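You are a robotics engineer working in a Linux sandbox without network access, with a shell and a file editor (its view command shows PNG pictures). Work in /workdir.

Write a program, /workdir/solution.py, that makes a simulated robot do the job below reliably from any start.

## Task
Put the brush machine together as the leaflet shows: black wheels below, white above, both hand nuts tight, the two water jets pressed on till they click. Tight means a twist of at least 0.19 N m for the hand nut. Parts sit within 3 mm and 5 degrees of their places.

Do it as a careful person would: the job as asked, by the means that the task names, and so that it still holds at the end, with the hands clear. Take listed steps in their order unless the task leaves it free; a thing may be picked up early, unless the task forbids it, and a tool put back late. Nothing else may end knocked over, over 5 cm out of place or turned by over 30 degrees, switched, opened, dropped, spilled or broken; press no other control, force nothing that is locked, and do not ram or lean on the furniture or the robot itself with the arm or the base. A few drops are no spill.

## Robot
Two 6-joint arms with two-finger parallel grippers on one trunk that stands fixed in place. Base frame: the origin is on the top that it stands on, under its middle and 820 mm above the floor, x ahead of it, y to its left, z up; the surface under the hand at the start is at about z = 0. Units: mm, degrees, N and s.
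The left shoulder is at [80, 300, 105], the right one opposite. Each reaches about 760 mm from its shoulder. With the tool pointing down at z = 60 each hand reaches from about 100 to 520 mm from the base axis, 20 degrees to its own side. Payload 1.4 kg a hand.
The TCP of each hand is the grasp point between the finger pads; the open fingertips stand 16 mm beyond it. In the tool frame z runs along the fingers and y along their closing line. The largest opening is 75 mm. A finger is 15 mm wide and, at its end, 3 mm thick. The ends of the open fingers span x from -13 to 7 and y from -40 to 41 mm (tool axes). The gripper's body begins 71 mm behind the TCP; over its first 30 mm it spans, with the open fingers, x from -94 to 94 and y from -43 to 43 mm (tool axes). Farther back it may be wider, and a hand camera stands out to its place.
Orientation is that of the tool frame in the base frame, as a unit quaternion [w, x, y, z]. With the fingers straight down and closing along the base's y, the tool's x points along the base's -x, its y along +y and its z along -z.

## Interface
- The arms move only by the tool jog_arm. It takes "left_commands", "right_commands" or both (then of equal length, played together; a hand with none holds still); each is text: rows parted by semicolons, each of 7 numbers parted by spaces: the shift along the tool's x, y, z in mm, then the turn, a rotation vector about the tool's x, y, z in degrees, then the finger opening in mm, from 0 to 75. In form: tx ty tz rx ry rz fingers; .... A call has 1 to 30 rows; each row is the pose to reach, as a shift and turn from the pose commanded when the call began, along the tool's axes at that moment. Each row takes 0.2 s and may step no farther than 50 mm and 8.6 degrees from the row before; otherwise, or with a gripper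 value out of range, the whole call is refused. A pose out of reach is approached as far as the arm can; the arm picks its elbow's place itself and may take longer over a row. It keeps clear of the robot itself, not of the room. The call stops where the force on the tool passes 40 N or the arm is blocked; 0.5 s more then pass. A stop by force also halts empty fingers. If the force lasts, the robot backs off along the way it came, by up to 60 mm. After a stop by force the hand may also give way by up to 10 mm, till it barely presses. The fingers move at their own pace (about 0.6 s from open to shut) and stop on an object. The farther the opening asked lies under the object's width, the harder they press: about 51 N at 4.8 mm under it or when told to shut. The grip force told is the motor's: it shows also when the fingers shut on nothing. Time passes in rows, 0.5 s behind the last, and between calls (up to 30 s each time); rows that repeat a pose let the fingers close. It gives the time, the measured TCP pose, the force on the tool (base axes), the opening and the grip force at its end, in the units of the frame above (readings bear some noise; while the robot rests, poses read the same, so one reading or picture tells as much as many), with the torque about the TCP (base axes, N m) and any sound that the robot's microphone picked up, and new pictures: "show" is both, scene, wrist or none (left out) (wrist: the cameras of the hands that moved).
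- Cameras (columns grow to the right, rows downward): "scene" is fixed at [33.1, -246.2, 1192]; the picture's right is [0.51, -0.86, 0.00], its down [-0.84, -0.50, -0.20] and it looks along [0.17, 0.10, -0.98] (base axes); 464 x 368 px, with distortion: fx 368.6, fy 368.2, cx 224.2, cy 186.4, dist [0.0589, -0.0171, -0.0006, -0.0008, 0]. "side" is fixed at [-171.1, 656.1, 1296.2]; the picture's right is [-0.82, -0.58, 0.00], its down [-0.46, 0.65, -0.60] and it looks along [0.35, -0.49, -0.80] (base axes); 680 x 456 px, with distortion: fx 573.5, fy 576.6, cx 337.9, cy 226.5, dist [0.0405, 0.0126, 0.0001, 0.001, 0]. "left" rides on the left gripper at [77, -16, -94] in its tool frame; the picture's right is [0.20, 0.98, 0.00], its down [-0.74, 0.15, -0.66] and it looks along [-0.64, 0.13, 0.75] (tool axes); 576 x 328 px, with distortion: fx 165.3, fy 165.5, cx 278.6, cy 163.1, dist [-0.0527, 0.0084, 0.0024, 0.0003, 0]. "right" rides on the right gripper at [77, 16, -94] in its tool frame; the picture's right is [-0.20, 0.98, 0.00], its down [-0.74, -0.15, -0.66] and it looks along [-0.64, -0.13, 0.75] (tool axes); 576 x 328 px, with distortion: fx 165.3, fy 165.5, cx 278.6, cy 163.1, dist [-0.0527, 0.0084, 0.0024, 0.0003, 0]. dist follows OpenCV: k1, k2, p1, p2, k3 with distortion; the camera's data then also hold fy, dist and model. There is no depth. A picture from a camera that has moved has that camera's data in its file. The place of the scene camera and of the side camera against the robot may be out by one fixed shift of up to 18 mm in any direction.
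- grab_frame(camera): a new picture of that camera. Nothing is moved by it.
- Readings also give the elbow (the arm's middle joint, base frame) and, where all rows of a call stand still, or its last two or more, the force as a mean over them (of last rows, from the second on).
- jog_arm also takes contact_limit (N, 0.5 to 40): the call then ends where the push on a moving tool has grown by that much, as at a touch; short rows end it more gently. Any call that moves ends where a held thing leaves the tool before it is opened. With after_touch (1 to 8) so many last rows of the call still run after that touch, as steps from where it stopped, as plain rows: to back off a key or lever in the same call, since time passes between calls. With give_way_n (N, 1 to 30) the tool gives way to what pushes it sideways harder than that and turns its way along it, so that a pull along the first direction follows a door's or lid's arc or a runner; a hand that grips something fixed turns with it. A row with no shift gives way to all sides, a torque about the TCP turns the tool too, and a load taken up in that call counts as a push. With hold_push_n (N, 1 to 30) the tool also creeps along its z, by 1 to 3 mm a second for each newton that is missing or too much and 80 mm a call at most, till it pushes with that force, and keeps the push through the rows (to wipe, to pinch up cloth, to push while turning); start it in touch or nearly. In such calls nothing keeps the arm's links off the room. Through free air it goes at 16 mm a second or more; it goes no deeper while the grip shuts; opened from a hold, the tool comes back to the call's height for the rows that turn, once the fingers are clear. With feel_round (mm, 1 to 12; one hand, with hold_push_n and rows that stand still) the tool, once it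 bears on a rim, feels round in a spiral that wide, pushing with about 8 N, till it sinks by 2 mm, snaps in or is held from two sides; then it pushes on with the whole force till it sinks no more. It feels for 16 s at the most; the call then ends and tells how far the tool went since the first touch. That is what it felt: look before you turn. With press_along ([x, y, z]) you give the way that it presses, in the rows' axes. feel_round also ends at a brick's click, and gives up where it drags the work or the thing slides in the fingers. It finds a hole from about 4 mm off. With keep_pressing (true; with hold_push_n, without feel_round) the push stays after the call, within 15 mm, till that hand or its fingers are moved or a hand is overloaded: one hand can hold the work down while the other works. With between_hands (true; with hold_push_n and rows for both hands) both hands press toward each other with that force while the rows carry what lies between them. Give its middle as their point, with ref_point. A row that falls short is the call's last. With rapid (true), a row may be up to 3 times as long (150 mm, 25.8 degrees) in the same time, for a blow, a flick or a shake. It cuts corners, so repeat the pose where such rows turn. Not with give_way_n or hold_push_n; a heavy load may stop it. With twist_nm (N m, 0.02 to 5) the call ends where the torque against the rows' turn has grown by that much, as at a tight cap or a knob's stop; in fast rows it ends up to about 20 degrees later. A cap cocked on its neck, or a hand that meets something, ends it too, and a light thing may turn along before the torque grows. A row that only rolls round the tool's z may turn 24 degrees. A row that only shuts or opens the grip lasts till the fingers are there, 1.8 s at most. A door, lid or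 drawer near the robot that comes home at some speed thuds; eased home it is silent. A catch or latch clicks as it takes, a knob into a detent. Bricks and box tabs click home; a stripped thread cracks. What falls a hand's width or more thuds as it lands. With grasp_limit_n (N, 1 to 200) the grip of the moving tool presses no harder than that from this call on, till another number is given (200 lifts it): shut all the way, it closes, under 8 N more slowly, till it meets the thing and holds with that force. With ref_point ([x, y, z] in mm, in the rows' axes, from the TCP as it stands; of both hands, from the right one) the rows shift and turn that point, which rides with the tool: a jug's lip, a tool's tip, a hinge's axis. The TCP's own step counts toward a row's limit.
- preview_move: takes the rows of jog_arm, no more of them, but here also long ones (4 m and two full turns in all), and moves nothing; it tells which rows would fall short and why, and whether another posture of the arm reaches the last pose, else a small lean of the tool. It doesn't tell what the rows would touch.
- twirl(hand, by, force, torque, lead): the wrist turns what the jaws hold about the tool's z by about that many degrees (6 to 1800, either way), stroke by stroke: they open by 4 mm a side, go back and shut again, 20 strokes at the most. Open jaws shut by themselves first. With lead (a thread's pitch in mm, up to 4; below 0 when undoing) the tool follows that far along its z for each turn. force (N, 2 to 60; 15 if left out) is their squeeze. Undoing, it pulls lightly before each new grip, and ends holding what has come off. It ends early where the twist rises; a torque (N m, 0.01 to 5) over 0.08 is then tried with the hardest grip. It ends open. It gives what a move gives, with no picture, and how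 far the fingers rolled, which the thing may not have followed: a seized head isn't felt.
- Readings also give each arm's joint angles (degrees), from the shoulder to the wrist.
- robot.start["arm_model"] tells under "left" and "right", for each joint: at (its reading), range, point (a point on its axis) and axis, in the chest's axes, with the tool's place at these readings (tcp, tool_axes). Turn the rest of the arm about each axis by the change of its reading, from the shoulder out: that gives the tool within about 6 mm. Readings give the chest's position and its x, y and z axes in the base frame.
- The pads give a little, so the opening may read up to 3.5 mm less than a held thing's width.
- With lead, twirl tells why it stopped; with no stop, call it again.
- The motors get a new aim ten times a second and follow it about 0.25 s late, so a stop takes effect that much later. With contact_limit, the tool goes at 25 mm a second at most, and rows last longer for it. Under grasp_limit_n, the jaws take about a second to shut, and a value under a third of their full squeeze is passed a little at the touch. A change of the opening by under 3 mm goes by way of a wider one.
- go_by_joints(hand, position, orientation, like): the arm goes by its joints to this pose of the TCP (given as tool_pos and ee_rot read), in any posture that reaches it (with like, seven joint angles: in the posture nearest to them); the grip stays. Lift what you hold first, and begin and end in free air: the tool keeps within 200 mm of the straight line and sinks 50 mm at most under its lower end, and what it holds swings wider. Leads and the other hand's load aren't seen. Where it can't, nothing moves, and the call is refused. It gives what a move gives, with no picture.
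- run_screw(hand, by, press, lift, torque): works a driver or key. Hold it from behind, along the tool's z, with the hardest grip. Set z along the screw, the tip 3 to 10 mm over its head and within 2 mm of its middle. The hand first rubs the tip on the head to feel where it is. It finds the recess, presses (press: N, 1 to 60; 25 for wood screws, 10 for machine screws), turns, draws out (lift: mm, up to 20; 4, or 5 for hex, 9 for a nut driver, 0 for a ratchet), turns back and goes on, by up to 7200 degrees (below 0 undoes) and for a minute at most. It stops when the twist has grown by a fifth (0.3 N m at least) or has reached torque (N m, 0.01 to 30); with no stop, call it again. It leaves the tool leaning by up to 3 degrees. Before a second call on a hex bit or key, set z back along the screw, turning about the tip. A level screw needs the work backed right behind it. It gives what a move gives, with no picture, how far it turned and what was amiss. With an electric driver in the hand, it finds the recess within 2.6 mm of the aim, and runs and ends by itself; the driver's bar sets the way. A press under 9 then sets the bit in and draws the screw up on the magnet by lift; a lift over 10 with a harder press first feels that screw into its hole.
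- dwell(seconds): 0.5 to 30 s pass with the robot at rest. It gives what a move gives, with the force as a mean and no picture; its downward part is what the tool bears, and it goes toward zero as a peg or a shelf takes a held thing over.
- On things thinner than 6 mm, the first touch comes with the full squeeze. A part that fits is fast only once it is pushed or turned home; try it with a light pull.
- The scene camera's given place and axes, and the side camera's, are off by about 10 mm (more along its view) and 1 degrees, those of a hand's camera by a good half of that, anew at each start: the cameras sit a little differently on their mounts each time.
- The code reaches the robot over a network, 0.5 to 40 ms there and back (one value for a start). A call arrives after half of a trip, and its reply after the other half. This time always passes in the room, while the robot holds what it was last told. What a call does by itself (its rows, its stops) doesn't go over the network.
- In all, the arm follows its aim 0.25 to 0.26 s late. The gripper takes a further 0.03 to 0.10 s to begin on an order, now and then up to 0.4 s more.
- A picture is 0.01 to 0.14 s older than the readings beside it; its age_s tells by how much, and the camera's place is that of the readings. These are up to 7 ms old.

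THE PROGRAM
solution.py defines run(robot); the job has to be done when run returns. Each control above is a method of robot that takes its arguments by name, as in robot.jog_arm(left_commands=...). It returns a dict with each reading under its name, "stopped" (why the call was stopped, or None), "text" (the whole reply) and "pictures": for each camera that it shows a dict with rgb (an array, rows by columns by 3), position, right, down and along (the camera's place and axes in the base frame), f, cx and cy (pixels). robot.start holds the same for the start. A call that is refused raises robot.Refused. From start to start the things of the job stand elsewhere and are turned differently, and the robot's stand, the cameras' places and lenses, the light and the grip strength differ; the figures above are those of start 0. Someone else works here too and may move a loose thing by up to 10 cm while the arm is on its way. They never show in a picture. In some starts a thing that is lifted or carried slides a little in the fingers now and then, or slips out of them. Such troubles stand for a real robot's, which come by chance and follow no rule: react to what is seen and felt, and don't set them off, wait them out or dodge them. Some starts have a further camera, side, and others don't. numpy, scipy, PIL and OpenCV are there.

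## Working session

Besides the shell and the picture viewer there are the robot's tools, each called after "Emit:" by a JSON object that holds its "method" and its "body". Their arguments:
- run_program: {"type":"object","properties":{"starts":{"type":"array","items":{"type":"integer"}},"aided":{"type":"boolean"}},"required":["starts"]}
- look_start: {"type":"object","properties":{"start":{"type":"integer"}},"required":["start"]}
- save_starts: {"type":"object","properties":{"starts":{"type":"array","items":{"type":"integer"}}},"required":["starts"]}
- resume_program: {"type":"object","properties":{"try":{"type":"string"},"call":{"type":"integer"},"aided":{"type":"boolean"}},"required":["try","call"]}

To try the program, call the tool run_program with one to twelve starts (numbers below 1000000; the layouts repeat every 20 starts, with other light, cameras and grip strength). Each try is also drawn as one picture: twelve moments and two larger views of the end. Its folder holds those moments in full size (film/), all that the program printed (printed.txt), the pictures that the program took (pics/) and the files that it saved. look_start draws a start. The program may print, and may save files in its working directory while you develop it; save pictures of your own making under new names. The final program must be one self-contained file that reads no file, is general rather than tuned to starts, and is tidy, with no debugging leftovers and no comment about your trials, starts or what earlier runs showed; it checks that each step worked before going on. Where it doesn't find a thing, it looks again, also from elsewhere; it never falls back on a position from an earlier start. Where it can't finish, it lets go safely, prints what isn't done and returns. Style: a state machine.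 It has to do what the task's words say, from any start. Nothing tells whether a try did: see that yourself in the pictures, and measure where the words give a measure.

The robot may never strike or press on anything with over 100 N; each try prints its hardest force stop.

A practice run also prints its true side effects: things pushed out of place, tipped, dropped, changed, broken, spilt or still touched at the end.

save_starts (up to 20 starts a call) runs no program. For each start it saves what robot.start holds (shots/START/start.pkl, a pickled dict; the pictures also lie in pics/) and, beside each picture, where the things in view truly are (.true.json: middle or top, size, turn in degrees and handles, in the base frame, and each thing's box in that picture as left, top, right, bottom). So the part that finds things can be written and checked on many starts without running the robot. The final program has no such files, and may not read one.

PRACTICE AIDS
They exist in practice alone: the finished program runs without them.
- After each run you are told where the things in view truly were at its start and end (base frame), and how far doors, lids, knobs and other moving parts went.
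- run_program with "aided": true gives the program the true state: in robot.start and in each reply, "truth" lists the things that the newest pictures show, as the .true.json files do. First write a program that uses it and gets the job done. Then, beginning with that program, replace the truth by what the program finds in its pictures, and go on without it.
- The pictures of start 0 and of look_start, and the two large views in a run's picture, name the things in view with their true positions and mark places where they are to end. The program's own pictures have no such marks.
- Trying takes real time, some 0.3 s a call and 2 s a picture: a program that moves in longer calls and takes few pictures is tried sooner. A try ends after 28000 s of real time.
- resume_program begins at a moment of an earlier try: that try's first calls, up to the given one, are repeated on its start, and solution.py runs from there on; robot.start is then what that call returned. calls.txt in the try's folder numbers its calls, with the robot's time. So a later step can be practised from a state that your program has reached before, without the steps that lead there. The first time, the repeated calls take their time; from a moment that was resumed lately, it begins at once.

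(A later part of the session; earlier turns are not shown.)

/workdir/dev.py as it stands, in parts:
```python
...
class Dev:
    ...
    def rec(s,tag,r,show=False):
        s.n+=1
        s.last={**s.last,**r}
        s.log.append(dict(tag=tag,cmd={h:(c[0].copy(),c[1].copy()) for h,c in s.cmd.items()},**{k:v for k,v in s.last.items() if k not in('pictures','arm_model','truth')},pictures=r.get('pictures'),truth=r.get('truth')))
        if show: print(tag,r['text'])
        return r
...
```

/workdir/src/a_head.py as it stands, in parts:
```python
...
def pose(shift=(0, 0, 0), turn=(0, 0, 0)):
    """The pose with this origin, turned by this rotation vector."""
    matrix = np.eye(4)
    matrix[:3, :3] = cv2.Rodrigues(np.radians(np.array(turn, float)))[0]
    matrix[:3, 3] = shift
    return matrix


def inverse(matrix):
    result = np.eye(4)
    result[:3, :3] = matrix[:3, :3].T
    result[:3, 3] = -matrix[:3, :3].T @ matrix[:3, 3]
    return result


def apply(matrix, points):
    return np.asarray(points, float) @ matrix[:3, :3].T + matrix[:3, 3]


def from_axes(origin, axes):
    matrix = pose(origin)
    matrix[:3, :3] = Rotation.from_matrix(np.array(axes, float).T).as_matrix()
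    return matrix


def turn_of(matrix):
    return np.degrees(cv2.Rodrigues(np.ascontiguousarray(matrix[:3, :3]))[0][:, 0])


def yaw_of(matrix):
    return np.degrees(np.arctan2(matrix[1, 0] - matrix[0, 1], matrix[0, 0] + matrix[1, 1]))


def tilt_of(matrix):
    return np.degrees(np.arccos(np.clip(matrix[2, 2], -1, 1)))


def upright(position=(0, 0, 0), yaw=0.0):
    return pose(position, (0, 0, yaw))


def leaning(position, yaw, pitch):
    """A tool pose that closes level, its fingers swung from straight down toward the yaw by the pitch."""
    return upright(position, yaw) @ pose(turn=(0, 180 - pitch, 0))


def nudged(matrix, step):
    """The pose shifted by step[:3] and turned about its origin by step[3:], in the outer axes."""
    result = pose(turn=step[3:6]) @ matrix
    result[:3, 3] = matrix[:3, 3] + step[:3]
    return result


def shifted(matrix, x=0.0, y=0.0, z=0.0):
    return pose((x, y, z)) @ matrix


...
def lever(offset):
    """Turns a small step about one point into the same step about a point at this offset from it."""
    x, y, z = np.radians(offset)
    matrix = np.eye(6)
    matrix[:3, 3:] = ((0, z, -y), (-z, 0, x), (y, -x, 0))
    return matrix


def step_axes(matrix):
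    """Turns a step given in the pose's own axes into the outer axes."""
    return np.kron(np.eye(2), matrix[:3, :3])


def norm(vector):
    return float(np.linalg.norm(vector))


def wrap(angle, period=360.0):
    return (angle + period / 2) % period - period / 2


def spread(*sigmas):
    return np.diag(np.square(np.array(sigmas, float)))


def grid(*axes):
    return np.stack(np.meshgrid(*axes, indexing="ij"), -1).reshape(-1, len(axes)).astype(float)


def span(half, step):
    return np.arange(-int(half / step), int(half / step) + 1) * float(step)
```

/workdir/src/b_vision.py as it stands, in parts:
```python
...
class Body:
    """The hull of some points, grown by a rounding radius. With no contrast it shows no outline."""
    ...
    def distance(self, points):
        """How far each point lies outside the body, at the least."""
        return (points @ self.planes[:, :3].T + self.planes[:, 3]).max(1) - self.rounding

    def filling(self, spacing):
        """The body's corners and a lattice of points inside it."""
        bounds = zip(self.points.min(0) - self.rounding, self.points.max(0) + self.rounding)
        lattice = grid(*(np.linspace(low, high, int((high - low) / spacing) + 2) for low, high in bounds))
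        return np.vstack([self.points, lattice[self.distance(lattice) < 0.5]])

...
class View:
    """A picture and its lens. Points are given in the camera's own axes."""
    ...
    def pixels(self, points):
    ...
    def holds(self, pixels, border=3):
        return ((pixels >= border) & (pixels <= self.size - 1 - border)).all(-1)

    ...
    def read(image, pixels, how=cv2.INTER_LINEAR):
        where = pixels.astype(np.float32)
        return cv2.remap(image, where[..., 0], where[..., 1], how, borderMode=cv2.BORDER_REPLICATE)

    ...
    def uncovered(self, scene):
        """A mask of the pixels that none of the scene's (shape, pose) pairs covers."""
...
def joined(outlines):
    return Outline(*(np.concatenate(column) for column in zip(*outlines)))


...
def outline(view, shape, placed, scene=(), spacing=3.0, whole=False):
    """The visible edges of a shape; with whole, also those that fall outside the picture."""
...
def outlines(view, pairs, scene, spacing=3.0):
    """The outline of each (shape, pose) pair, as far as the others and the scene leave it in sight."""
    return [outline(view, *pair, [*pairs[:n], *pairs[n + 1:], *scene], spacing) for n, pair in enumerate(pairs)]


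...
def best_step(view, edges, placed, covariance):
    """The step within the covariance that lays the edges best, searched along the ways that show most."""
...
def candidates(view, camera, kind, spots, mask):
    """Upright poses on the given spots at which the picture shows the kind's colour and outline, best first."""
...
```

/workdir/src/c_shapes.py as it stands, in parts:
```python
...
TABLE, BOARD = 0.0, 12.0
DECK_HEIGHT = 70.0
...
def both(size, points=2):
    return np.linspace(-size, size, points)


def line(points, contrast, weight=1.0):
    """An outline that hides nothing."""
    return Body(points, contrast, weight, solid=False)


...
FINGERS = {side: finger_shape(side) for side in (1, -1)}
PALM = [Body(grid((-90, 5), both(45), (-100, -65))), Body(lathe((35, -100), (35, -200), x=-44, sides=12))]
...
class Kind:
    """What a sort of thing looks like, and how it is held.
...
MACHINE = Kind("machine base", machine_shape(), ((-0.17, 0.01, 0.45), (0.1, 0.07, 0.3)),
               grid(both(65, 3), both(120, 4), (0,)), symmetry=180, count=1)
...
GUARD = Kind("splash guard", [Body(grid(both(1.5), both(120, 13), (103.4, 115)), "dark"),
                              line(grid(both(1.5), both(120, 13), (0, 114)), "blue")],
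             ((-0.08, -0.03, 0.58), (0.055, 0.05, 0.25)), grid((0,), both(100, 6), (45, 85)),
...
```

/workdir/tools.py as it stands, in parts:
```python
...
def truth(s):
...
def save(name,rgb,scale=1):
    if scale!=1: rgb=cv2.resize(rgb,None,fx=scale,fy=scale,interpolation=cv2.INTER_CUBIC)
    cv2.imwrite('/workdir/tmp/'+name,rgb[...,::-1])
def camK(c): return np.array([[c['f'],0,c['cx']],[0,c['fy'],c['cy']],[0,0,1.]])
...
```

```bash
cd /workdir; python3 - <<'E'
s=open('src/c_shapes.py').read()
s=s.replace('line(grid(both(1.5), both(120, 13), (0, 114)), "blue")]','Body(grid(both(1.5), both(120, 13), (0, 103.4)), "blue")]')
open('src/c_shapes.py','w').write(s)
E
cat > src/d_belief.py <<'E'
# ---------------------------------------------------------------------------
# Belief: one Kalman filter over the arms' errors and the places of cameras and things
# ---------------------------------------------------------------------------


class Belief:
    def __init__(self):
        self.covariance = np.zeros((0, 0))
        self.members = []

    def enrol(self, member, sigmas):
        self.members.append(member)
        self.covariance = block_diag(self.covariance, spread(*sigmas))
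        return slice(len(self.covariance) - len(sigmas), len(self.covariance))

    def blank(self):
        return np.zeros((6, len(self.covariance)))

    def carry(self, slot, rows, noise):
        """The slot's errors become these sums of the present errors, plus noise of this covariance."""
        change = np.eye(len(self.covariance))
        change[slot] = rows
        self.covariance = change @ self.covariance @ change.T
        self.covariance[slot, slot] += noise

    def expected(self, rows, noise):
        return rows @ self.covariance @ rows.T + noise

    def learn(self, rows, expected, found, left=None):
        """Take in that rows @ errors, expected within one covariance, was found with the other one left."""
        gain = np.linalg.solve(expected, rows @ self.covariance).T
        step = gain @ found
        for member in self.members:
            member.correct(step[member.slot])
        if left is not None:
            self.covariance -= gain @ (expected - left) @ gain.T
            self.covariance = (self.covariance + self.covariance.T) / 2


class Thing:
    """Something with a pose in its parent's axes: those of an arm's tool, the machine or, with none, the room."""

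    def __init__(self, belief, kind, pose, sigmas, parent=None):
        self.belief, self.kind, self.pose, self.parent = belief, kind, pose, parent
        self.slot = belief.enrol(self, sigmas)

    def correct(self, step):
        self.pose = nudged(self.pose, step)

    def place(self):
        return self.parent.place() @ self.pose if self.parent else self.pose

    def rows(self):
        """How the errors of the belief step this thing, in the room's axes."""
        rows = self.belief.blank()
        rows[:, self.slot] = np.eye(6)
        if self.parent:
            frame = self.parent.place()
            rows = step_axes(frame) @ rows + lever(frame[:3, :3] @ self.pose[:3, 3]) @ self.parent.rows()
        return rows

    def seen_from(self, other):
        """Its pose and rows in the other's axes."""
        mine, frame = self.place(), other.place()
        rows = self.rows() - lever(mine[:3, 3] - frame[:3, 3]) @ other.rows()
        return inverse(frame) @ mine, step_axes(frame).T @ rows

    def hand_to(self, parent):
        self.pose, rows = self.seen_from(parent) if parent else (self.place(), self.rows())
        self.parent = parent
        self.belief.carry(self.slot, rows, 0)

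    def loosen(self, sigmas, axes=np.eye(4)):
        """It may have moved by about so much along and about the given axes, which are in the parent's."""
        self.belief.covariance[self.slot, self.slot] += step_axes(axes) @ spread(*sigmas) @ step_axes(axes).T

    def restart(self, pose, sigmas, parent=None):
        self.pose, self.parent = pose, parent
        self.belief.carry(self.slot, 0, spread(*sigmas))


E
cat > src/e_arm.py <<'E'
# ---------------------------------------------------------------------------
# An arm: where it truly is, and how to move it in spite of its soft, sticky joints
# ---------------------------------------------------------------------------

FRICTION = np.array([0.45, 0.68, 0.9, 1.0, 0.68, 0.67])   # degrees that a moving joint trails its aim
STIFFNESS = np.array([80, 80, 80, 10, 10, 10])            # N m per radian
SWAY = np.repeat([1.5, -1.35, 1.2, -1.05, 0.9, -0.75, 0.6], 2)
ROW_MM, ROW_DEGREES, CALL_ROWS = 48.0, 8.3, 30
FULL_OPENING = 75.0

# An arm's errors, as (mean, sigma): joint offsets, sag, the tool's seat, the stand, link lengths, gear play,
# and a drift for what these leave over, which fades as the arm moves on.
ARM_ERRORS = np.array(
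    [(0, 0.4)] * 3 + [(0, 1.5)] * 2 + [(0, 4.0)]
    + [(0.06, 0.06)] * 2 + [(0.35, 0.6)] * 2
    + [(3.8, 2.8), (0, 2.8), (-1.5, 2.8)] + [(0, 0.3)] * 3
    + [(0, 4.0)] * 3 + [(0, 0.8), (-1.1, 0.8), (0, 0.8)]
    + [(0, 0.5)] * 3
    + [(0.14, 0.08)] + [(0, 0.08)] * 3 + [(0.08, 0.08)] * 2
    + [(0, 0.7)] * 3 + [(0, 0.15)] * 3)


class Trouble(Exception):
    """A step did not go as it should."""


class Chain:
    """The six turning joints of an arm, as the robot describes them."""

    def __init__(self, start, side):
        model = start["arm_model"][side]
        chest = from_axes(start["chest position"], start["chest axes"])
        self.turning = [n for n, (low, high) in enumerate(model["range"]) if high > low]
        self.rest, self.limits, points, axes = (np.array(model[key], float)[self.turning]
                                                for key in ("at", "range", "point", "axis"))
        self.points = apply(chest, points)
        self.axes = axes @ chest[:3, :3].T / np.linalg.norm(axes, axis=1, keepdims=True)
        self.tool = chest @ from_axes(model["tcp"], model["tool_axes"])

    def frames(self, angles):
        """The tool's pose, and a point and the direction of each joint's axis."""
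        turned, points, axes = np.eye(4), np.zeros((6, 3)), np.zeros((6, 3))
        for n, (point, axis, angle) in enumerate(zip(self.points, self.axes, angles - self.rest)):
            points[n], axes[n] = apply(turned, point), turned[:3, :3] @ axis
            joint = pose(turn=axis * angle)
            joint[:3, 3] = point - joint[:3, :3] @ point
            turned = turned @ joint
        return turned @ self.tool, points, axes

    def forward(self, angles):
        return self.frames(angles)[0]

    def jacobian(self, angles):
        tool, points, axes = self.frames(angles)
        return np.vstack([np.radians(np.cross(axes, tool[:3, 3] - points)).T, axes.T])

    def solve(self, goal, angles, model=None):
        """The angles, from these on, at which the model of the arm has the tool at the goal; or None."""
        weights = np.array([1, 1, 1, 3.5, 3.5, 3.5])
        for _ in range(25):
            miss = gap(goal, (model or self.forward)(angles)) * weights
            if norm(miss) < 0.03:
                return angles
            slope = self.jacobian(angles) * weights[:, None]
            step = np.linalg.solve(slope.T @ slope + 0.005 * np.eye(6), slope.T @ miss)
            angles = angles + step * min(1, 25 / np.abs(step).max())
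        return None

    def leeway(self, angles):
        """Degrees to the nearest joint limit."""
        return -90.0 if angles is None else min((angles - self.limits[:, 0]).min(), (self.limits[:, 1] - angles).min())


class Arm:
    def __init__(self, robot, side, belief):
        self.robot, self.side, self.belief = robot, side, belief
        self.chain = Chain(robot.start, side)
        self.stand = self.chain.points[0] * (1, 1, 0)
        self.errors = ARM_ERRORS[:, 0].copy()
        self.slot = belief.enrol(self, ARM_ERRORS[:, 1])
        self.droop = np.array([0, 0.12, 0.15, 0, 0, 0])
        self.opening, self.held, self.angles, self.aim = FULL_OPENING, None, self.chain.rest, self.chain.rest
        self.take_reading(robot.start)
        self.aim, self.commanded = self.angles, self.chain.forward(self.angles)
        self.stated_mount = inverse(self.commanded) @ View(robot.start["pictures"][side]).stated
        self.camera = Thing(belief, None, self.stated_mount, (5, 3, 5, 0.5, 0.5, 0.5), self)

    # Where it is

    def take_reading(self, reply):
        w, x, y, z = reply[f"{self.side}_ee_rot"]
        measured = pose(reply[f"{self.side}_tool_pos"], Rotation.from_quat([x, y, z, w]).as_rotvec(degrees=True))
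        self.take_pose(measured, np.array(reply[f"{self.side}_joint angles"], float)[self.chain.turning])
        self.width = reply[f"{self.side}_grip_width"]
        self.reply = reply

    def take_pose(self, measured, rough):
        angles = self.chain.solve(measured, rough)
        angles = rough if angles is None else angles
        kept = np.exp(-(norm(angles - self.angles) + 0.3) / 12)
        drift = slice(self.slot.stop - 6, self.slot.stop)
        rows = self.belief.blank()
        rows[:, drift] = kept * np.eye(6)
        self.belief.carry(drift, rows, (1 - kept ** 2) * spread(*ARM_ERRORS[-6:, 1]))
        self.errors[-6:] *= kept
        self.angles = angles

    def error_slopes(self, angles, trailing):
        """The tool's pose with the joint offsets alone, and how each of the arm's errors steps it."""
        tool, points, axes = self.chain.frames(angles + self.errors[:6])
        joints = np.vstack([np.radians(np.cross(axes, tool[:3, 3] - points)).T, axes.T])
        masses = np.array([0, 1.4, 1.0, 0.45, 0, 0.7])
        centres = np.vstack([points[0], (points[1:3] + points[2:4]) / 2, points[4], points[4], points[5] + 45 * tool[:3, 2]])
        arms = np.triu(np.ones((6, 6)))[..., None] * (centres - points[:, None]) * masses[:, None]
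        load = (np.cross(arms.sum(1), (0, 0, -0.0098)) * axes).sum(1)
        links = np.diff(points[1:5], axis=0)
        lengths = np.vstack([links.T / np.linalg.norm(links, axis=1), np.zeros((3, 3))])
        return tool, np.hstack([joints, (joints * load)[:, 1:5], step_axes(tool), lever(tool[:3, 3] - self.stand),
                                lengths, joints * np.tanh(3 * trailing), np.eye(6)])

    def place(self, angles=None):
        """The tool's true pose as far as it is known: now, or at rest at other angles."""
        trailing = self.angles - self.aim - self.droop if angles is None else 0
        tool, slopes = self.error_slopes(self.angles if angles is None else angles, trailing)
        return nudged(tool, slopes[:, 6:] @ self.errors[6:])

    def rows(self):
        rows = self.belief.blank()
        rows[:, self.slot] = self.error_slopes(self.angles, self.angles - self.aim - self.droop)[1]
        return rows

    def correct(self, step):
        self.errors += step

    def bodies(self, width=None):
        """The hand as (shape, pose) pairs in tool axes."""
        width = self.width if width is None else width
        return [(FINGERS[side], pose((0, side * width / 2, 0))) for side in FINGERS] + [(PALM, pose())]

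    # What it reaches

    def bearing(self, position):
        return np.degrees(np.arctan2(*(position[:2] - self.stand[:2])[::-1]))

    def angles_for(self, goal, near=None):
        if near is None:
            bearing = self.bearing(goal[:3, 3])
            near = np.array([bearing, 25, 85, 50, 90, np.clip(wrap(bearing - np.degrees(np.arctan2(-goal[0, 1], goal[1, 1]))), -90, 90)])
        return self.chain.solve(goal, near, self.place)

    def straight(self, goal, angles=None, pace=25.0):
        """The angles along a straight way to the goal, at about so many mm a row; None if out of reach."""
        angles = self.angles if angles is None else angles
        start = self.place(angles)
        way = gap(goal, start)
        count = int(max(norm(way[:3]) / pace, norm(way[3:]) / 5)) + 1
        path = []
        for share in np.arange(1, count + 1) / count:
            angles = self.angles_for(nudged(start, way * share), angles)
            if self.chain.leeway(angles) < 0:
                return None
            path.append(angles)
        return path

    # Moving

    def command(self, aims, opening=None, **options):
        """Send these joint aims, row by row. Tells whether all of them were played."""
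        self.opening = self.opening if opening is None else opening
        targets, last = [], self.aim
        for aim in aims:
            way = gap(self.chain.forward(aim), self.chain.forward(last))
            count = int(max(norm(way[:3]) / ROW_MM, norm(way[3:]) / ROW_DEGREES) * 1.05) + 1
            targets += list(np.linspace(last, aim, count + 1)[1:])
            last = aim
        for first in range(0, len(targets), CALL_ROWS):
            batch = targets[first:first + CALL_ROWS]
            steps = [inverse(self.commanded) @ self.chain.forward(aim) for aim in batch]
            rows = "; ".join(" ".join(f"{value:.3f}" for value in (*step[:3, 3], *turn_of(step), self.opening))
                             for step in steps)
            self.take_reading(self.robot.jog_arm(**{f"{self.side}_commands": rows}, **options))
            self.aim = self.angles if self.reply["stopped"] else batch[-1]
            self.commanded = self.chain.forward(self.aim)
            if self.reply["stopped"]:
                return False
        return True

    def follow(self, path, opening=None, settle=False, push=(0, 0, 0, 0, 0, 0)):
        """Move through these angles, leading each joint by its friction, and pushing (N, N m) if asked to.

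        To settle, the joints sway ever less against each other, which leaves each at rest on its aim.
        """
        aims, last, lead = [], self.angles, np.zeros(6)
        jacobian = self.chain.jacobian(path[-1])
        torques = jacobian.T @ (np.array(push) * np.repeat([np.degrees(0.001), 1], 3))
        for angles in path:
            lead = np.clip(lead + (angles - last) / 0.15, -1, 1)
            aims.append(angles - self.droop + FRICTION * lead + np.degrees(torques / STIFFNESS))
            last = angles
        if settle:
            signs = min(grid(*[(1, -1)] * 6), key=lambda signs: norm(jacobian[:3] @ (signs * FRICTION)))
            aims += [last - self.droop + signs * FRICTION * share for share in (*SWAY, 0)]
        if not self.command(aims, opening):
            raise Trouble(f"the {self.side} arm was stopped: {self.reply['stopped']}")

    def move(self, goal, pace=25.0, **options):
        path = self.straight(goal, pace=pace)
        if path is None:
            raise Trouble(f"the {self.side} arm cannot reach")
        self.follow(path, **options)
        return path[-1]

    def settle(self, goal, within=1.0, tries=3):
        """Come to rest at the goal, in free air."""
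        for _ in range(tries):
            angles = self.move(goal, settle=True)
            miss = self.angles - angles
            self.droop += miss * np.where(np.abs(miss) > 0.35, 0.85, 0.4)
            if norm(gap(goal, self.place())[:3]) < within:
                break

    def fingers(self, opening):
        self.command([self.aim] * 2, opening)

    def jump(self, angles):
        """Go by the joints, which also tells for certain what pose the robot counts the next rows from."""
        goal = self.chain.forward(angles)
        x, y, z, w = Rotation.from_matrix(goal[:3, :3]).as_quat()
        self.take_reading(self.robot.go_by_joints(hand=self.side, position=goal[:3, 3].tolist(),
                                                  orientation=[float(value) for value in (w, x, y, z)]))
        self.aim, self.commanded = angles, goal


E
cat > src/f_world.py <<'E'
# ---------------------------------------------------------------------------
# The bench: what is known to be on it, how to look at it and how to get about on it
# ---------------------------------------------------------------------------

FAR_EDGE = 550.0                                   # nothing is looked for or carried beyond this x
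SHAPE_DOUBT = spread(0.2, 0.2, 0.2, 0.15, 0.15, 0.15)
SEEN = 0.55                                        # share of an outline that has to be found
CAMERA_BOX = grid(*[both(18)] * 3)
FINGER_POINTS = {side: np.vstack([body.filling(9) for body in FINGERS[side]]) for side in FINGERS}
PALM_POINTS = np.vstack([body.filling(16) for body in PALM])


def resting(kind, sideways, upward=0.3):
    """The sigmas of a thing that stands upright."""
    return sideways, sideways, upward, 0.15, 0.15, np.degrees(sideways / kind.reach) if kind.symmetry else 0.1


class Bench:
    def __init__(self, robot):
        self.robot, self.belief = robot, Belief()
        self.left, self.right = (Arm(robot, side, self.belief) for side in ("left", "right"))
        self.things, self.machine = [], None

    def of_kind(self, kind):
        return [thing for thing in self.things if thing.kind is kind]

    def add(self, kind, placed, sigmas):
        self.things.append(Thing(self.belief, kind, placed, sigmas))
        return self.things[-1]

    # Looking

    def picture(self, arm):
        view = View(self.robot.grab_frame(camera=arm.side)["pictures"][arm.side])
        arm.take_pose(view.stated @ inverse(arm.stated_mount), arm.angles)
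        return view

    @staticmethod
    def hand_in_view(arm):
        return [(shape, inverse(arm.camera.pose) @ placed) for shape, placed in arm.bodies()]

    def setup(self, arm, things):
        """The things as (shape, pose) pairs in the camera's axes, their rows, and their covariance there."""
        poses, rows = zip(*(thing.seen_from(arm.camera) for thing in things))
        rows = np.vstack(rows)
        pairs = [(thing.kind.shape, placed) for thing, placed in zip(things, poses)]
        return pairs, rows, self.belief.expected(rows, block_diag(*[SHAPE_DOUBT] * len(things)))

    def align(self, arm, view, things, scene):
        """Bring the belief roughly onto the picture, moving the things as one."""
        pairs, rows, expected = self.setup(arm, things)
        back = inverse(pairs[0][1])
        edges = joined([edges._replace(points=apply(back @ placed, edges.points),
                                       outward=edges.outward @ (back @ placed)[:3, :3].T)
                        for edges, (_, placed) in zip(outlines(view, pairs, scene, 5), pairs)])
        if len(edges.points) > 10:
            self.belief.learn(rows[:6], expected[:6, :6], best_step(view, edges, pairs[0][1], expected[:6, :6]))

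    def measure(self, arm, view, things, scene):
        """Fit the things to the picture, and learn from those that are found. Gives each one's support."""
        support = {}
        while things:
            pairs, rows, expected = self.setup(arm, things)
            result = fit(view, pairs, expected, scene)
            support.update({thing: share for thing, share, count in zip(things, result.support, result.counts) if count > 8})
            missed = [n for n, thing in enumerate(things) if support.get(thing, 1) < 0.7 * SEEN]
            if not missed:
                self.belief.learn(rows, expected, result.steps, result.covariance)
                break
            scene = scene + [pairs[n] for n in missed]
            things = [thing for n, thing in enumerate(things) if n not in missed]
        return support

    def in_sight(self, arm, view):
        back = inverse(arm.camera.place())
        near = [(thing, apply(back @ thing.place(), thing.kind.points)) for thing in self.things]
        return [thing for thing, points in near
                if (view.holds(view.pixels(points)) & (points[:, 2] > 20) & (points[:, 2] < 380)).any()]

    def look(self, arm, lead=None, view=None):
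        """Take a picture and learn from it. A leading thing is first searched for within its whole doubt."""
        view = view or self.picture(arm)
        scene = self.hand_in_view(arm)
        if lead:
            others = [(thing.kind.shape, thing.seen_from(arm.camera)[0]) for thing in self.in_sight(arm, view) if thing is not lead]
            self.align(arm, view, [lead], scene + others)
        return view, self.measure(arm, view, self.in_sight(arm, view), scene)

    def calibrate_camera(self, arm):
        """Find where the camera sits on the hand, from the fingers at several openings."""
        fingers = [Thing(self.belief, Kind("finger", FINGERS[side], None, None), pose(), [0.1] * 6, arm) for side in FINGERS]
        for opening in (FULL_OPENING, 45, 20, FULL_OPENING):
            arm.fingers(opening)
            view = self.picture(arm)
            for finger, (_, placed) in zip(fingers, arm.bodies()):
                finger.restart(placed, [0.1] * 6, arm)
            self.align(arm, view, fingers, self.hand_in_view(arm)[2:])
            support = self.measure(arm, view, fingers, self.hand_in_view(arm)[2:])
        if min(support.get(finger, 0) for finger in fingers) < SEEN:
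            raise Trouble(f"the {arm.side} camera does not show its fingers")

    # Finding

    def free_spots(self, kind, centre, half, levels):
        """Places for the kind around the centre that no known thing takes up."""
        step = np.clip(kind.reach / 10, 2.5, 7)
        spots = grid(centre[0] + span(half, step), centre[1] + span(half, step), levels)
        spots = spots[(spots[:, 0] > 80) & (spots[:, 0] < FAR_EDGE)]
        for thing in self.things:
            local = np.abs(apply(inverse(thing.place()), spots)[:, :2])
            if thing.kind.symmetry == 180:
                outside = (local - thing.kind.points[:, :2].max(0)).max(1)
            else:
                outside = np.linalg.norm(local, axis=1) - thing.kind.reach
            spots = spots[(outside > 0.6 * kind.points[:, :2].max(0).min()) | isinstance(thing.parent, Arm)]
        return spots

    def find(self, arm, view, kind, centre, half, levels=(BOARD,)):
        """Look for one more thing of the kind in the arm's picture, around the centre."""
        camera, hand = arm.camera.place(), self.hand_in_view(arm)
        back = inverse(camera)
        scene = hand + [(thing.kind.shape, back @ thing.place()) for thing in self.in_sight(arm, view)]
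        spots = self.free_spots(kind, centre, half, levels)
        depth = apply(back, spots)[:, 2]
        spots = spots[(depth > 30) & (depth < 350) & view.holds(view.pixels(apply(back, spots)), -20)]
        if not len(spots):
            return None
        doubt = step_axes(back) @ spread(*resting(kind, 4, 2)) @ step_axes(back).T + spread(0, 0, 0, 0.5, 0.5, 0.5)
        best, best_support = None, SEEN
        for placed in itertools.islice(candidates(view, camera, kind, spots, view.uncovered(hand)), 4):
            result = fit(view, [(kind.shape, back @ placed)], doubt, scene, (3, 2, 1, 1))
            whole = outline(view, kind.shape, back @ placed, whole=True).weight.sum()
            support = result.support[0] * min(1, result.counts[0] / whole / 0.65)
            if support > best_support:
                found = camera @ nudged(back @ placed, result.steps)
                best, best_support = upright((*found[:2, 3], placed[2, 3]), yaw_of(found)), support
        return best and None if best is None else self.add(kind, best, resting(kind, 5, 0.3 if len(levels) == 1 else 8))

    def find_machine(self, view):
        """The machine's rough place from a camera that overlooks the bench."""
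        spots = grid(np.arange(150, FAR_EDGE, 6), span(500, 6), (BOARD + DECK_HEIGHT,))
        for placed in candidates(view, view.stated, MACHINE, spots, view.uncovered([])):
            self.machine = self.add(MACHINE, placed, (15, 15, 0.3, 0.1, 0.1, 3))
            return True
        return False

    # Getting about

    def bulk(self, arm, width=None):
        """Points all over the hand and what it holds, in tool axes."""
        width = arm.width if width is None else width
        points = [FINGER_POINTS[side] + (0, side * width / 2, 0) for side in FINGERS]
        points += [PALM_POINTS, apply(arm.camera.pose, CAMERA_BOX)]
        if arm.held:
            points.append(apply(arm.held.pose, arm.held.kind.points))
        return np.vstack(points)

    def clearance(self, points, ignored=()):
        """The least distance from these points to the things on the bench, up to 30 mm."""
        least = 30.0
        for thing in self.things:
            if thing in ignored or isinstance(thing.parent, Arm):
                continue
            local = apply(inverse(thing.place()), points)
            low, high = thing.kind.points.min(0) - 37, thing.kind.points.max(0) + 37
            local = local[((local > low) & (local < high)).all(1)]
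            for body in thing.kind.solids if len(local) else ():
                near = local[np.linalg.norm(local - body.centre, axis=1) < body.radius + least]
                if len(near):
                    least = min(least, body.distance(near).min())
        return least

    def room(self, bulk, tool):
        """Clearance for travelling: from the things, the boards and the far edge."""
        points = apply(tool, bulk)
        return min(self.clearance(points), points[:, 2].min() - BOARD, FAR_EDGE + 15 - points[points[:, 2] < 300, 0].max(initial=0))

    @staticmethod
    def raised(arm, angles, height):
        """Angles for the tool above where these have it, leaning out or drawn in as far as its reach asks."""
        tool = arm.place(angles)
        outward = upright(yaw=arm.bearing(tool[:3, 3]))
        for lean, inward in sorted(grid(range(0, 41, 8), (0, 30, 60, 100)), key=lambda way: way[0] + way[1] / 2):
            step = step_axes(outward) @ (-inward, 0, max(height - tool[2, 3], 0), 0, -lean, 0)
            via = arm.angles_for(nudged(tool, step), angles)
            if arm.chain.leeway(via) > 2:
                return via
        return None

    def travel(self, arm, goal, opening=None):
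        """Take the hand through free air to the goal, rising over what is in the way."""
        end = arm.angles_for(goal)
        if arm.chain.leeway(end) < 0:
            raise Trouble(f"the {arm.side} arm cannot reach")
        bulk = self.bulk(arm, max(arm.width, opening or 0))
        ends = [arm.place(), goal]
        rooms = [self.room(bulk, tool) for tool in ends]
        for height in np.arange(min(tool[2, 3] for tool in ends), 420, 25):
            vias = [self.raised(arm, angles, height) for angles in (arm.angles, end)]
            if any(via is None for via in vias):
                continue
            path = [angles for first, last in itertools.pairwise([arm.angles, *vias, end])
                    for angles in np.linspace(first, last, int(np.abs(last - first).max() / 3) + 2)[1:]]
            if all(self.room(bulk, tool) > min(20, *(room - 2 + norm(tool[:3, 3] - at[:3, 3]) / 3 for room, at in zip(rooms, ends)))
                   for tool in map(arm.place, path)):
                arm.follow(path, opening)
                return
        raise Trouble(f"no free way for the {arm.side} arm")


E
sed -i 's/return best and None if best is None else self.add/return None if best is None else self.add/' src/f_world.py; python3 --version
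```

```text
Python 3.13.15
```

```bash
cd /workdir; python3 - <<'E'
s=open('src/e_arm.py').read()
s=s.replace("48.0, 8.3, 30","45.0, 7.5, 30")
s=s.replace("push=(0, 0, 0, 0, 0, 0)):","push=(0, 0, 0, 0, 0, 0), **limits):")
s=s.replace("if not self.command(aims, opening):","if not self.command(aims, opening, **limits) and not limits:")
open('src/e_arm.py','w').write(s)
E
cat > src/g_job.py <<'E'
# ---------------------------------------------------------------------------
# The job
# ---------------------------------------------------------------------------

# A step of the leaflet: the part's seat on the machine, and the height at which it meets what guides it there.
Step = namedtuple("Step", "kind seat mouth")


def leaflet():
    steps = [Step(PAN, (0, 0, 0), SHAFT_TOP), Step(SOLE, (0, 0, 2), 13)]
    steps += [Step(JET, (NIPPLE_X, side * NIPPLE_Y, NIPPLE_FOOT), NIPPLE_TOP) for side in (1, -1)]
    level = COLLAR_TOP
    for kind, height in ((BLACK_WHEEL, 34), (SPACER, 14), (WHITE_WHEEL, 34), (DISC, 9), (NUT, 22)):
        steps += [Step(kind, (0, side * SHAFT_Y, level), SHAFT_TOP) for side in (1, -1)]
        level += height
    return steps + [Step(GUARD, (POST_X, 0, 0), POST_TOP)]


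class Job:
    def __init__(self, robot):
        self.robot, self.bench = robot, Bench(robot)
        self.left, self.right = self.bench.left, self.bench.right

    # Getting ready

    @staticmethod
    def rest_pose(arm):
        return leaning((330, 1.4 * arm.stand[1], 230), 0, 35)

    def park(self, arm):
        self.bench.travel(arm, self.rest_pose(arm))

    def prepare(self):
        for arm in (self.right, self.left):
            arm.move(nudged(arm.place(), (0, 0, 25, 0, -8, 0)))
            arm.move(self.rest_pose(arm))
            arm.jump(arm.angles_for(self.rest_pose(arm)))
            arm.move(leaning((480, 1.4 * arm.stand[1], 330), 0, 65))
            self.bench.calibrate_camera(arm)
            arm.move(self.rest_pose(arm))

    def view_from(self, arm, position, yaw, pitch, lead=None):
        self.bench.travel(arm, leaning(position, yaw, pitch))
        return self.bench.look(arm, lead)

    def locate_machine(self):
        bench = self.bench
        if not bench.find_machine(View(self.robot.grab_frame(camera="scene")["pictures"]["scene"])):
            raise Trouble("the machine base is not in sight")
        machine = bench.machine
        views = {self.right: (((-95, 0, 170), 10, 22), ((-115, 0, 80), 10, 25), ((-105, 95, 120), 35, 25), ((-40, -140, 170), 30, 28)),
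                 self.left: (((-45, 235, 70), -50, 25), ((-110, 185, 60), -40, 25))}
        for arm, places in views.items():
            for offset, yaw, pitch in places:
                self.view_from(arm, apply(machine.place(), offset), yaw_of(machine.place()) + yaw, pitch, machine)
            self.park(arm)

    def missing(self):
        return [kind for kind in PARTS for _ in range(kind.count - len(self.bench.of_kind(kind)))]

    def survey(self):
        bench = self.bench
        for arm, places in ((self.right, ((290, -450, -10), (360, -470, 25), (370, -440, -45))), (self.left, ((280, 300, 0), (400, 300, 0)))):
            for x, y, yaw in places:
                view, _ = self.view_from(arm, (x, y, 150), yaw, 12)
                for kind in self.missing():
                    bench.find(arm, view, kind, (x + 50, y), 260)
                bench.look(arm, view=view)
            self.park(arm)

    # Taking hold and letting go

    def best_of(self, arm, options, bulk, rise, ignored):
        """The (cost, tool pose) option that is best within reach and clear of things, there and so much higher."""
        best, least = None, np.inf
        for cost, tool in sorted(options, key=lambda option: option[0]):
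            if cost >= least:
                break
            leeway = min(arm.chain.leeway(arm.angles_for(shifted(tool, z=z))) for z in (0, rise))
            room = self.bench.clearance(apply(tool, bulk), ignored) if leeway > 2 else -1
            cost += max(12 - room, 0) + 0.5 * max(12 - leeway, 0)
            if room > 0 and cost < least:
                best, least = tool, cost
        return best

    def grasp_for(self, arm, part):
        """The tool's pose in the part's axes, or None if this arm cannot take it."""
        kind, placed = part.kind, part.place()
        bearing = arm.bearing(placed[:3, 3]) - yaw_of(placed)
        options = [(abs(wrap(yaw - bearing)) / 15 + 4 * rank,
                    placed @ upright(yaw=yaw) @ leaning((-2.5, 0, kind.grip_level), 0, pitch) @ pose(-FINGERTIP))
                   for rank, pitch in enumerate(kind.pitches) for yaw in np.arange(0, 360, kind.symmetry or 15)
                   if abs(wrap(yaw - bearing)) < 91]
        tool = self.best_of(arm, options, self.bench.bulk(arm, kind.width + 16), kind.height + 25, [part])
        return None if tool is None else inverse(placed) @ tool

    def pick(self, arm, part, grasp):
        bench, kind = self.bench, part.kind
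        rise = kind.height - kind.grip_level + 14
        bench.travel(arm, shifted(part.place() @ grasp, z=rise + 10), kind.width + 16)
        arm.settle(shifted(part.place() @ grasp, z=rise), within=3)
        part.loosen(resting(kind, 2, 0))
        _, support = bench.look(arm, part)
        if support.get(part, 0) < SEEN:
            raise Trouble(f"the {kind.name} is not where it was")
        arm.settle(part.place() @ grasp, within=1.3)
        arm.fingers(0)
        if abs(arm.width - kind.width + 1.5) > 3:
            raise Trouble(f"the fingers did not close on the {kind.name}")
        level = inverse(arm.place()) @ part.place() @ upright(yaw=yaw_of(grasp @ pose(turn=(0, 180, 0))))
        part.hand_to(arm)
        arm.held = part
        part.pose[1, 3] = 0
        part.loosen((1.0, 0.3, 0.3, 0.3, 0.7, 1.0 if kind.symmetry else 0), level)
        bench.look(arm)
        arm.move(shifted(arm.place(), z=30), pace=10)

    def holding(self, arm, placed):
        """The tool's pose that has the held part at this one."""
        return placed @ inverse(arm.held.pose)

    def turn_for(self, arm, placed, rise, ignored=()):
        """The held part's pose there, turned as suits the arm best."""
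        part, bearing = arm.held, arm.bearing(placed[:3, 3])
        tools = [self.holding(arm, placed @ upright(yaw=yaw)) for yaw in np.arange(0, 360, part.kind.symmetry or 10)]
        options = [(abs(wrap(yaw_of(tool @ pose(turn=(0, 180, 0))) - bearing)) / 15, tool) for tool in tools]
        hand = self.bench.bulk(arm)[:-len(part.kind.points)]
        tool = self.best_of(arm, [option for option in options if option[0] < 6.5], hand, rise, ignored)
        if tool is None:
            raise Trouble(f"the {arm.side} arm cannot put the {part.kind.name} there")
        return tool @ part.pose

    def let_go(self, arm):
        part = arm.held
        part.hand_to(None)
        arm.held = None
        arm.fingers(min(part.kind.width + 16, FULL_OPENING))
        return part

    def set_down(self, arm):
        """Stand the held part on the table between the arms."""
        bench, part = self.bench, arm.held
        spot = upright((*apply(bench.machine.place(), (-130, 225, 0))[:2], TABLE), 90)
        placed = self.turn_for(arm, spot, 40)
        bench.travel(arm, self.holding(arm, shifted(placed, z=45)))
        arm.settle(self.holding(arm, shifted(placed, z=12)), within=3)
        arm.move(self.holding(arm, shifted(placed, z=-2)), pace=4)
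        self.let_go(arm)
        part.restart(upright((*part.pose[:2, 3], TABLE), yaw_of(part.pose)), resting(part.kind, 3))
        arm.move(shifted(arm.place(), z=part.kind.height - part.kind.grip_level + 30), pace=10)

    # Fitting

    def line_up(self, arm, seat, height):
        """Hold the part still at this height over its seat (machine axes), in line with it as the camera sees it."""
        bench, part = self.bench, arm.held
        for _ in range(4):
            arm.settle(self.holding(arm, shifted(bench.machine.place() @ seat, z=height)), within=0.8)
            bench.look(arm)
            miss = gap(shifted(bench.machine.place() @ seat, z=height), part.place())
            if norm(miss[:2]) < 0.8 and abs(miss[2]) < 2:
                break

    def height_over(self, arm, seat):
        return (inverse(self.bench.machine.place() @ seat) @ arm.held.place())[2, 3]

    def lower(self, arm, seat, height, pace=4, **options):
        """Lower the part toward this height over its seat, and tell how far short of it it ends."""
        arm.move(self.holding(arm, shifted(self.bench.machine.place() @ seat, z=height)), pace=pace, **options)
        return self.height_over(arm, seat) - height

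    def stir(self, arm, seat, height, radius):
        """Circle with the part, bearing down lightly, so that it finds its way."""
        centre = self.holding(arm, shifted(self.bench.machine.place() @ seat, z=height))
        path, angles = [], arm.angles
        for share in np.arange(1, 25) / 24:
            size = radius * min(3 * share, 1, 6 * (1 - share))
            angles = arm.angles_for(shifted(centre, size * np.cos(6 * np.pi * share), size * np.sin(6 * np.pi * share)), angles)
            path.append(angles)
        arm.follow(path)
        return self.height_over(arm, seat) - height

    def sink(self, arm, seat, height, **options):
        short = self.lower(arm, seat, height, **options)
        for radius in (2, 3.5, 5):
            if short < 3:
                return True
            target = max(height, height + short - 8)
            if self.stir(arm, seat, target, radius) < 3 and target > height:
                short = self.lower(arm, seat, height, **options)
            else:
                short = self.height_over(arm, seat) - height
        return short < 3

    def bring(self, arm, step):
        """Carry the held part to just over the mouth of its guide. Gives its seat in the machine's axes."""
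        bench, part = self.bench, arm.held
        mouth = step.mouth - step.seat[2]
        seat = inverse(bench.machine.place()) @ self.turn_for(arm, bench.machine.place() @ pose(step.seat), mouth + 20, [bench.machine])
        bench.travel(arm, self.holding(arm, shifted(bench.machine.place() @ seat, z=mouth + 25)))
        part.loosen((0.2, 0.2, 1.0, 0.2, 0.2, 0.2), inverse(arm.place()))
        self.line_up(arm, seat, mouth + 5)
        return seat, mouth

    def leave(self, arm, seat, mouth):
        part = self.let_go(arm)
        part.restart(pose(seat[:3, 3], (0, 0, yaw_of(inverse(self.bench.machine.place()) @ part.pose))), resting(part.kind, 0.5, 0.5), self.bench.machine)
        back = arm.place()[:3, 2] * (-1, -1, 0)
        arm.move(shifted(arm.place(), z=part.kind.height - part.kind.grip_level + 8), pace=8)
        arm.move(shifted(arm.place(), *(35 * back / norm(back))[:2], 10))

    def mount(self, arm, step):
        seat, mouth = self.bring(arm, step)
        if not self.sink(arm, seat, max(mouth - 9, 0)):
            raise Trouble(f"the {step.kind.name} does not go on")
        if not self.sink(arm, seat, -1, pace=5, contact_limit=15):
            raise Trouble(f"the {step.kind.name} does not go down")
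        self.leave(arm, seat, mouth)


E
cat > devlayer.py <<'E'
# ----- development layer -----
import pickle, time, traceback, functools, os
np.set_printoptions(precision=1, suppress=True, linewidth=200)
NAMES={'brush machine base':MACHINE,'splash pan':PAN,'sole brush':SOLE,'splash guard':GUARD,'black brush wheel':BLACK_WHEEL,'white brush wheel':WHITE_WHEEL,'spacer ring':SPACER,'clamp disc':DISC,'hand nut':NUT,'water jet':JET}
class Rec:
    def __init__(s,robot):
        s._r=robot; s.start=robot.start; s.Refused=robot.Refused; s.log=[]; s.clock=0; s.truth=robot.start.get('truth')
    def __getattr__(s,name):
        def call(**kw):
            r=getattr(s._r,name)(**kw); e=dict(r); e.pop('text',None)
            if r.get('pictures'): e['pictures']={c:{**p,'rgb':cv2.imencode('.png',np.asarray(p['rgb']))[1].tobytes()} for c,p in r['pictures'].items()}
            s.log.append((name,kw,e)); s.clock=r.get('clock',s.clock)
            if r.get('truth'): s.truth=r['truth']
            extra={k:v for k,v in r.items() if not k.startswith(('left','right','chest')) and k not in('clock','text','pictures','truth','stopped')}
            if extra or r.get('stopped'): say('   !!',r.get('stopped'),extra)
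            return r
        return call
    def dump(s): pickle.dump(dict(start=s.start,log=s.log),open('log.pkl','wb'))
REC=None
def say(*a): print('%d %.0f'%(len(REC.log),REC.clock),*a)
def vs_truth(t):
    c=apply(t.place(),(0,0,30.5 if t.kind is MACHINE else {PAN:8.5,SOLE:18,NUT:11}.get(t.kind,t.kind.height/2)))
    T=[x for x in REC.truth or [] if NAMES.get(x['name']) is t.kind]
    if not T: return '-'
    x=min(T,key=lambda x:norm(c-x['centre'])); d=c-x['centre']
    return '%s%s%s'%(d,' y%.1f'%wrap(yaw_of(t.place())-x['yaw']-(0 if t.kind is NUT else 90),t.kind.symmetry) if t.kind.symmetry else '',' t%.1f/%s'%(tilt_of(t.place()),x['tilt']) if x['tilt'] or tilt_of(t.place())>1 else '')
def trace(cls,name,fmt=None,before=False):
    f=getattr(cls,name)
    @functools.wraps(f)
    def g(s,*a,**k):
        if before: say('>',name,*[getattr(x,'side',None) or getattr(getattr(x,'kind',x),'name','') for x in a])
        r=f(s,*a,**k)
        if fmt: say(' ',name,fmt(s,r,*a,**k))
        return r
    setattr(cls,name,g)
def short(t): return ''.join(w[:3] for w in t.kind.name.split())
def look_fmt(b,r,arm,lead=None,view=None):
    sup=r[1]; m=[t for t in (lead,arm.held,b.machine) if t in sup]
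    return arm.side[0]+' '+' '.join('%s:%.2f'%(short(t),v) for t,v in sup.items())+' | '+' '.join(short(t)+vs_truth(t) for t in dict.fromkeys(m))
def force(arm): return 'F%s w%.1f'%(np.array(arm.reply[arm.side+'_ft_force']),arm.width)
def install():
    trace(Bench,'look',look_fmt)
    trace(Bench,'find',lambda b,r,arm,view,kind,*a,**k:kind.name+(' %s %s'%(r.place()[:3,3],vs_truth(r)) if r else ' -'))
    trace(Bench,'calibrate_camera',lambda b,r,arm:gap(arm.camera.pose,arm.stated_mount))
    trace(Arm,'settle',lambda a,r,goal,**k:'%s droop %s'%(gap(a.place(),goal),a.droop.round(2).tolist()))
    trace(Arm,'fingers',lambda a,r,o:'%s %s'%(o,force(a)))
    for n in ('lower','stir'): trace(Job,n,lambda j,r,arm,seat,h,*a,**k:'h%.1f short %.1f off %s %s'%(h,r,gap(arm.held.place(),j.bench.machine.place()@seat),force(arm)))
    for n in ('pick','set_down','mount'): trace(Job,n,None,True)
def run(robot):
    global REC
    REC=Rec(robot); install(); t=time.process_time()
    try: dev_run(REC)
    except Exception: say(traceback.format_exc())
    finally: REC.dump(); say('cpu',time.process_time()-t)
E
cat > e5.py <<'E'
def dev_run(robot):
    j=Job(robot); b=j.bench
    j.prepare(); j.locate_machine(); j.survey()
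    say('missing',[k.name for k in j.missing()]); 
    for t in b.things: say(short(t),vs_truth(t))
    for step in leaflet():
        if step.kind in (JET,NUT,GUARD): continue
        part=min([t for t in b.of_kind(step.kind) if not t.parent],key=lambda t:abs(t.pose[1,3]))
        g=j.grasp_for(j.right,part)
        if g is None:
            j.park(j.right)
            j.pick(j.left,part,j.grasp_for(j.left,part)); j.set_down(j.left); j.park(j.left)
            g=j.grasp_for(j.right,part)
        j.pick(j.right,part,g); j.mount(j.right,step)
E
cat > build.sh <<'E'
#!/bin/bash
cd /workdir
if [ -n "$1" ]; then cat src/*.py devlayer.py $1 > solution.py; else cat src/*.py > solution.py; fi
python3 -c "import ast;ast.parse(open('/workdir/solution.py').read())"
E
chmod +x build.sh; ./build.sh e5.py
cat > fake.py <<'E'
"""A crude stand-in for the robot: perfect joints, pictures from nowhere. Only for catching slips in the code."""
import sys, pickle, numpy as np
from tools import load, truth
src=open('/workdir/solution.py').read(); G={}; exec(compile(src,'/workdir/solution.py','exec'),G); globals().update(G)
class Fake:
    class Refused(Exception): pass
    def __init__(s,n):
        s.start=load(n); s.last={k:v for k,v in s.start.items() if k not in('pictures','arm_model')}; s.ch={h:Chain(s.start,h) for h in('left','right')}
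        s.q={h:s.ch[h].rest.copy() for h in s.ch}; s.cmd={h:s.ch[h].forward(s.q[h]) for h in s.ch}
        s.M={h:inverse(s.cmd[h])@View(s.start['pictures'][h]).stated for h in s.ch}; s.job=None
    def put(s,h,T):
        q=s.ch[h].solve(T,s.q[h]); assert q is not None
        if s.ch[h].leeway(q)<-1.5: print('LIMIT',q)
        s.q[h]=q; x,y,z,w=Rotation.from_matrix(T[:3,:3]).as_quat()
        s.last.update({h+'_tool_pos':T[:3,3].tolist(),h+'_ee_rot':[w,x,y,z],h+'_joint angles':np.insert(q,2,0).tolist()}); s.last['clock']+=.2
    def jog_arm(s,**k):
        for h in s.ch:
            if h+'_commands' in k:
                rows=np.array([r.split() for r in k[h+'_commands'].split(';')],float); assert len(rows)<=30
                d=np.diff(np.vstack([np.zeros(7),rows]),axis=0); assert np.linalg.norm(d[:,:3],axis=1).max()<50 and np.linalg.norm(d[:,3:6],axis=1).max()<8.6,d
                for r in rows: T=s.cmd[h]@pose(r[:3],r[3:6]); s.put(h,T)
                s.cmd[h]=T; s.last[h+'_grip_width']=max(r[6],s.width)
        s.last['clock']+=.5; return dict(s.last)
    width=0
    def go_by_joints(s,hand,position,orientation):
        w,x,y,z=orientation; s.cmd[hand]=pose(position,Rotation.from_quat([x,y,z,w]).as_rotvec(degrees=True)); s.put(hand,s.cmd[hand]); return dict(s.last)
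    def grab_frame(s,camera):
        p=dict(s.start['pictures'][camera])
        if camera in s.ch: T=s.cmd[camera]@s.M[camera]; p.update(position=T[:3,3],right=T[:3,0],down=T[:3,1],along=T[:3,2])
        return dict(pictures={camera:p},stopped=None,text='')
n=int(sys.argv[1]); R=Fake(n)
def look(b,arm,lead=None,view=None): return view or b.picture(arm),{t:1 for t in b.things}
def find(b,arm,view,kind,*a,**k):
    T=[x for x in truth(n) if NAMES[x['name']] is kind]; i=len(b.of_kind(kind))
    if i<len(T): x=T[i]; return b.add(kind,upright((*x['centre'][:2],12),x['yaw']+(0 if kind is NUT else 90)),resting(kind,2))
Bench.look=look; Bench.find=find; Bench.calibrate_camera=lambda b,a:None
pk=Job.pick
def pick(j,arm,part,*a): R.width=part.kind.width-1; return pk(j,arm,part,*a)
Job.pick=pick
import os; os.chdir('/workdir/tmp'); run(R)
E
time python3 fake.py 1 2>&1 | grep -v -e settle -e ' look' -e find | cut -c1-200 | tail -70
```

```text
81 182   lower h2.0 short -7.8 off [-0.4  0.9 -5.8 -0.   0.6 -0.1] F[0.5 0.  0.2] w43.0
82 183   lower h-1.0 short 8.1 off [ 1.3 -2.9  7.1 -0.5 -0.8  0.3] F[0.5 0.  0.2] w43.0
83 188   stir h-0.9 short 1.2 off [ 4.5  3.2  0.2  0.4 -0.5  0.1] F[0.5 0.  0.2] w43.0
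84 189   lower h-1.0 short -1.5 off [-6.6 -6.1 -2.5 -1.   0.8 -0.3] F[0.5 0.  0.2] w43.0
85 190   fingers 60 F[0.5 0.  0.2] w60.0
89 200 > pick left black wheel 
94 212   fingers 0 F[ 0.1 -0.9  0.2] w35.0
96 213 > set_down left
100 223   fingers 52 F[ 0.1 -0.9  0.2] w52.0
102 231 > pick right black wheel 
108 250   fingers 0 F[0.5 0.  0.2] w35.0
110 251 > mount right black wheel
114 262   lower h104.0 short 1.0 off [  0.1   1.4 105.    0.6  -0.5  -0.1] F[0.5 0.  0.2] w35.0
115 267   lower h-1.0 short -0.1 off [ 0.4  0.3 -1.1 -0.1 -0.9  0.2] F[0.5 0.  0.2] w35.0
116 268   fingers 52 F[0.5 0.  0.2] w52.0
120 278 > pick left black wheel 
125 290   fingers 0 F[ 0.1 -0.9  0.2] w35.0
127 291 > set_down left
131 303   fingers 52 F[ 0.1 -0.9  0.2] w52.0
133 311 > pick right black wheel 
139 330   fingers 0 F[0.5 0.  0.2] w35.0
141 332 > mount right black wheel
146 344   lower h104.0 short 0.1 off [  0.6   0.9 104.1   0.4  -0.7  -0. ] F[0.5 0.  0.2] w35.0
147 349   lower h-1.0 short -0.6 off [ 0.9 -1.1 -1.6 -0.5 -0.9  0.1] F[0.5 0.  0.2] w35.0
148 350   fingers 52 F[0.5 0.  0.2] w52.0
151 356 > pick left spacer ring 
156 369   fingers 0 F[ 0.1 -0.9  0.2] w27.0
158 370 > set_down left
162 381   fingers 44 F[ 0.1 -0.9  0.2] w44.0
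164 389 > pick right spacer ring 
170 409   fingers 0 F[0.5 0.  0.2] w27.0
172 410 > mount right spacer ring
176 420   lower h70.0 short 0.8 off [-0.2  1.1 70.8  0.6 -0.5 -0.1] F[0.5 0.  0.2] w27.0
177 424   lower h-1.0 short 0.6 off [ 1.  -0.8 -0.4 -0.1 -1.1  0.2] F[0.5 0.  0.2] w27.0
178 425   fingers 44 F[0.5 0.  0.2] w44.0
182 434 > pick left spacer ring 
187 447   fingers 0 F[ 0.1 -0.9  0.2] w27.0
189 448 > set_down left
194 461   fingers 44 F[ 0.1 -0.9  0.2] w44.0
196 469 > pick right spacer ring 
202 489   fingers 0 F[0.5 0.  0.2] w27.0
204 491 > mount right spacer ring
209 504   lower h70.0 short -0.0 off [ 0.3  0.7 70.   0.4 -0.7 -0. ] F[0.5 0.  0.2] w27.0
210 508   lower h-1.0 short -0.2 off [ 0.8 -1.5 -1.2 -0.5 -1.   0.1] F[0.5 0.  0.2] w27.0
211 508   fingers 44 F[0.5 0.  0.2] w44.0
213 510 > pick right white wheel 
219 526   fingers 0 F[0.5 0.  0.2] w35.0
221 527 > mount right white wheel
226 540   lower h56.0 short 1.0 off [ 0.1  1.4 57.   0.6 -0.5 -0. ] F[0.5 0.  0.2] w35.0
227 543   lower h-1.0 short 0.8 off [ 1.8 -1.3 -0.2 -0.2 -1.1  0.2] F[0.5 0.  0.2] w35.0
228 544   fingers 52 F[0.5 0.  0.2] w52.0
230 546 > pick right white wheel 
236 564   fingers 0 F[0.5 0.  0.2] w35.0
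238 565 > mount right white wheel
242 576   lower h56.0 short 0.1 off [ 0.6  0.9 56.1  0.4 -0.7 -0. ] F[0.5 0.  0.2] w35.0
243 579   lower h-1.0 short -0.2 off [ 1.3 -1.7 -1.2 -0.5 -1.   0.1] F[0.5 0.  0.2] w35.0
244 580   fingers 52 F[0.5 0.  0.2] w52.0
246 582 > pick right clamp disc 
251 597   fingers 0 F[0.5 0.  0.2] w45.0
253 598 > mount right clamp disc
258 611   lower h22.0 short 0.8 off [-0.2  1.1 22.8  0.6 -0.5 -0. ] F[0.5 0.  0.2] w45.0
259 612   lower h-1.0 short 0.8 off [ 2.  -1.9 -0.2 -0.2 -1.1  0.2] F[0.5 0.  0.2] w45.0
260 613   fingers 62 F[0.5 0.  0.2] w62.0
262 615 > pick right clamp disc 
268 633   fingers 0 F[0.5 0.  0.2] w45.0
270 635 > mount right clamp disc
274 646   lower h22.0 short -0.0 off [ 0.3  0.7 22.   0.4 -0.7 -0. ] F[0.5 0.  0.2] w45.0
275 648   lower h-1.0 short -0.1 off [ 1.1 -2.2 -1.1 -0.6 -1.   0.2] F[0.5 0.  0.2] w45.0
276 648   fingers 62 F[0.5 0.  0.2] w62.0
278 650 cpu 21.834422028
real	0m15.491s
user	0m22.405s
sys	0m0.159s
```

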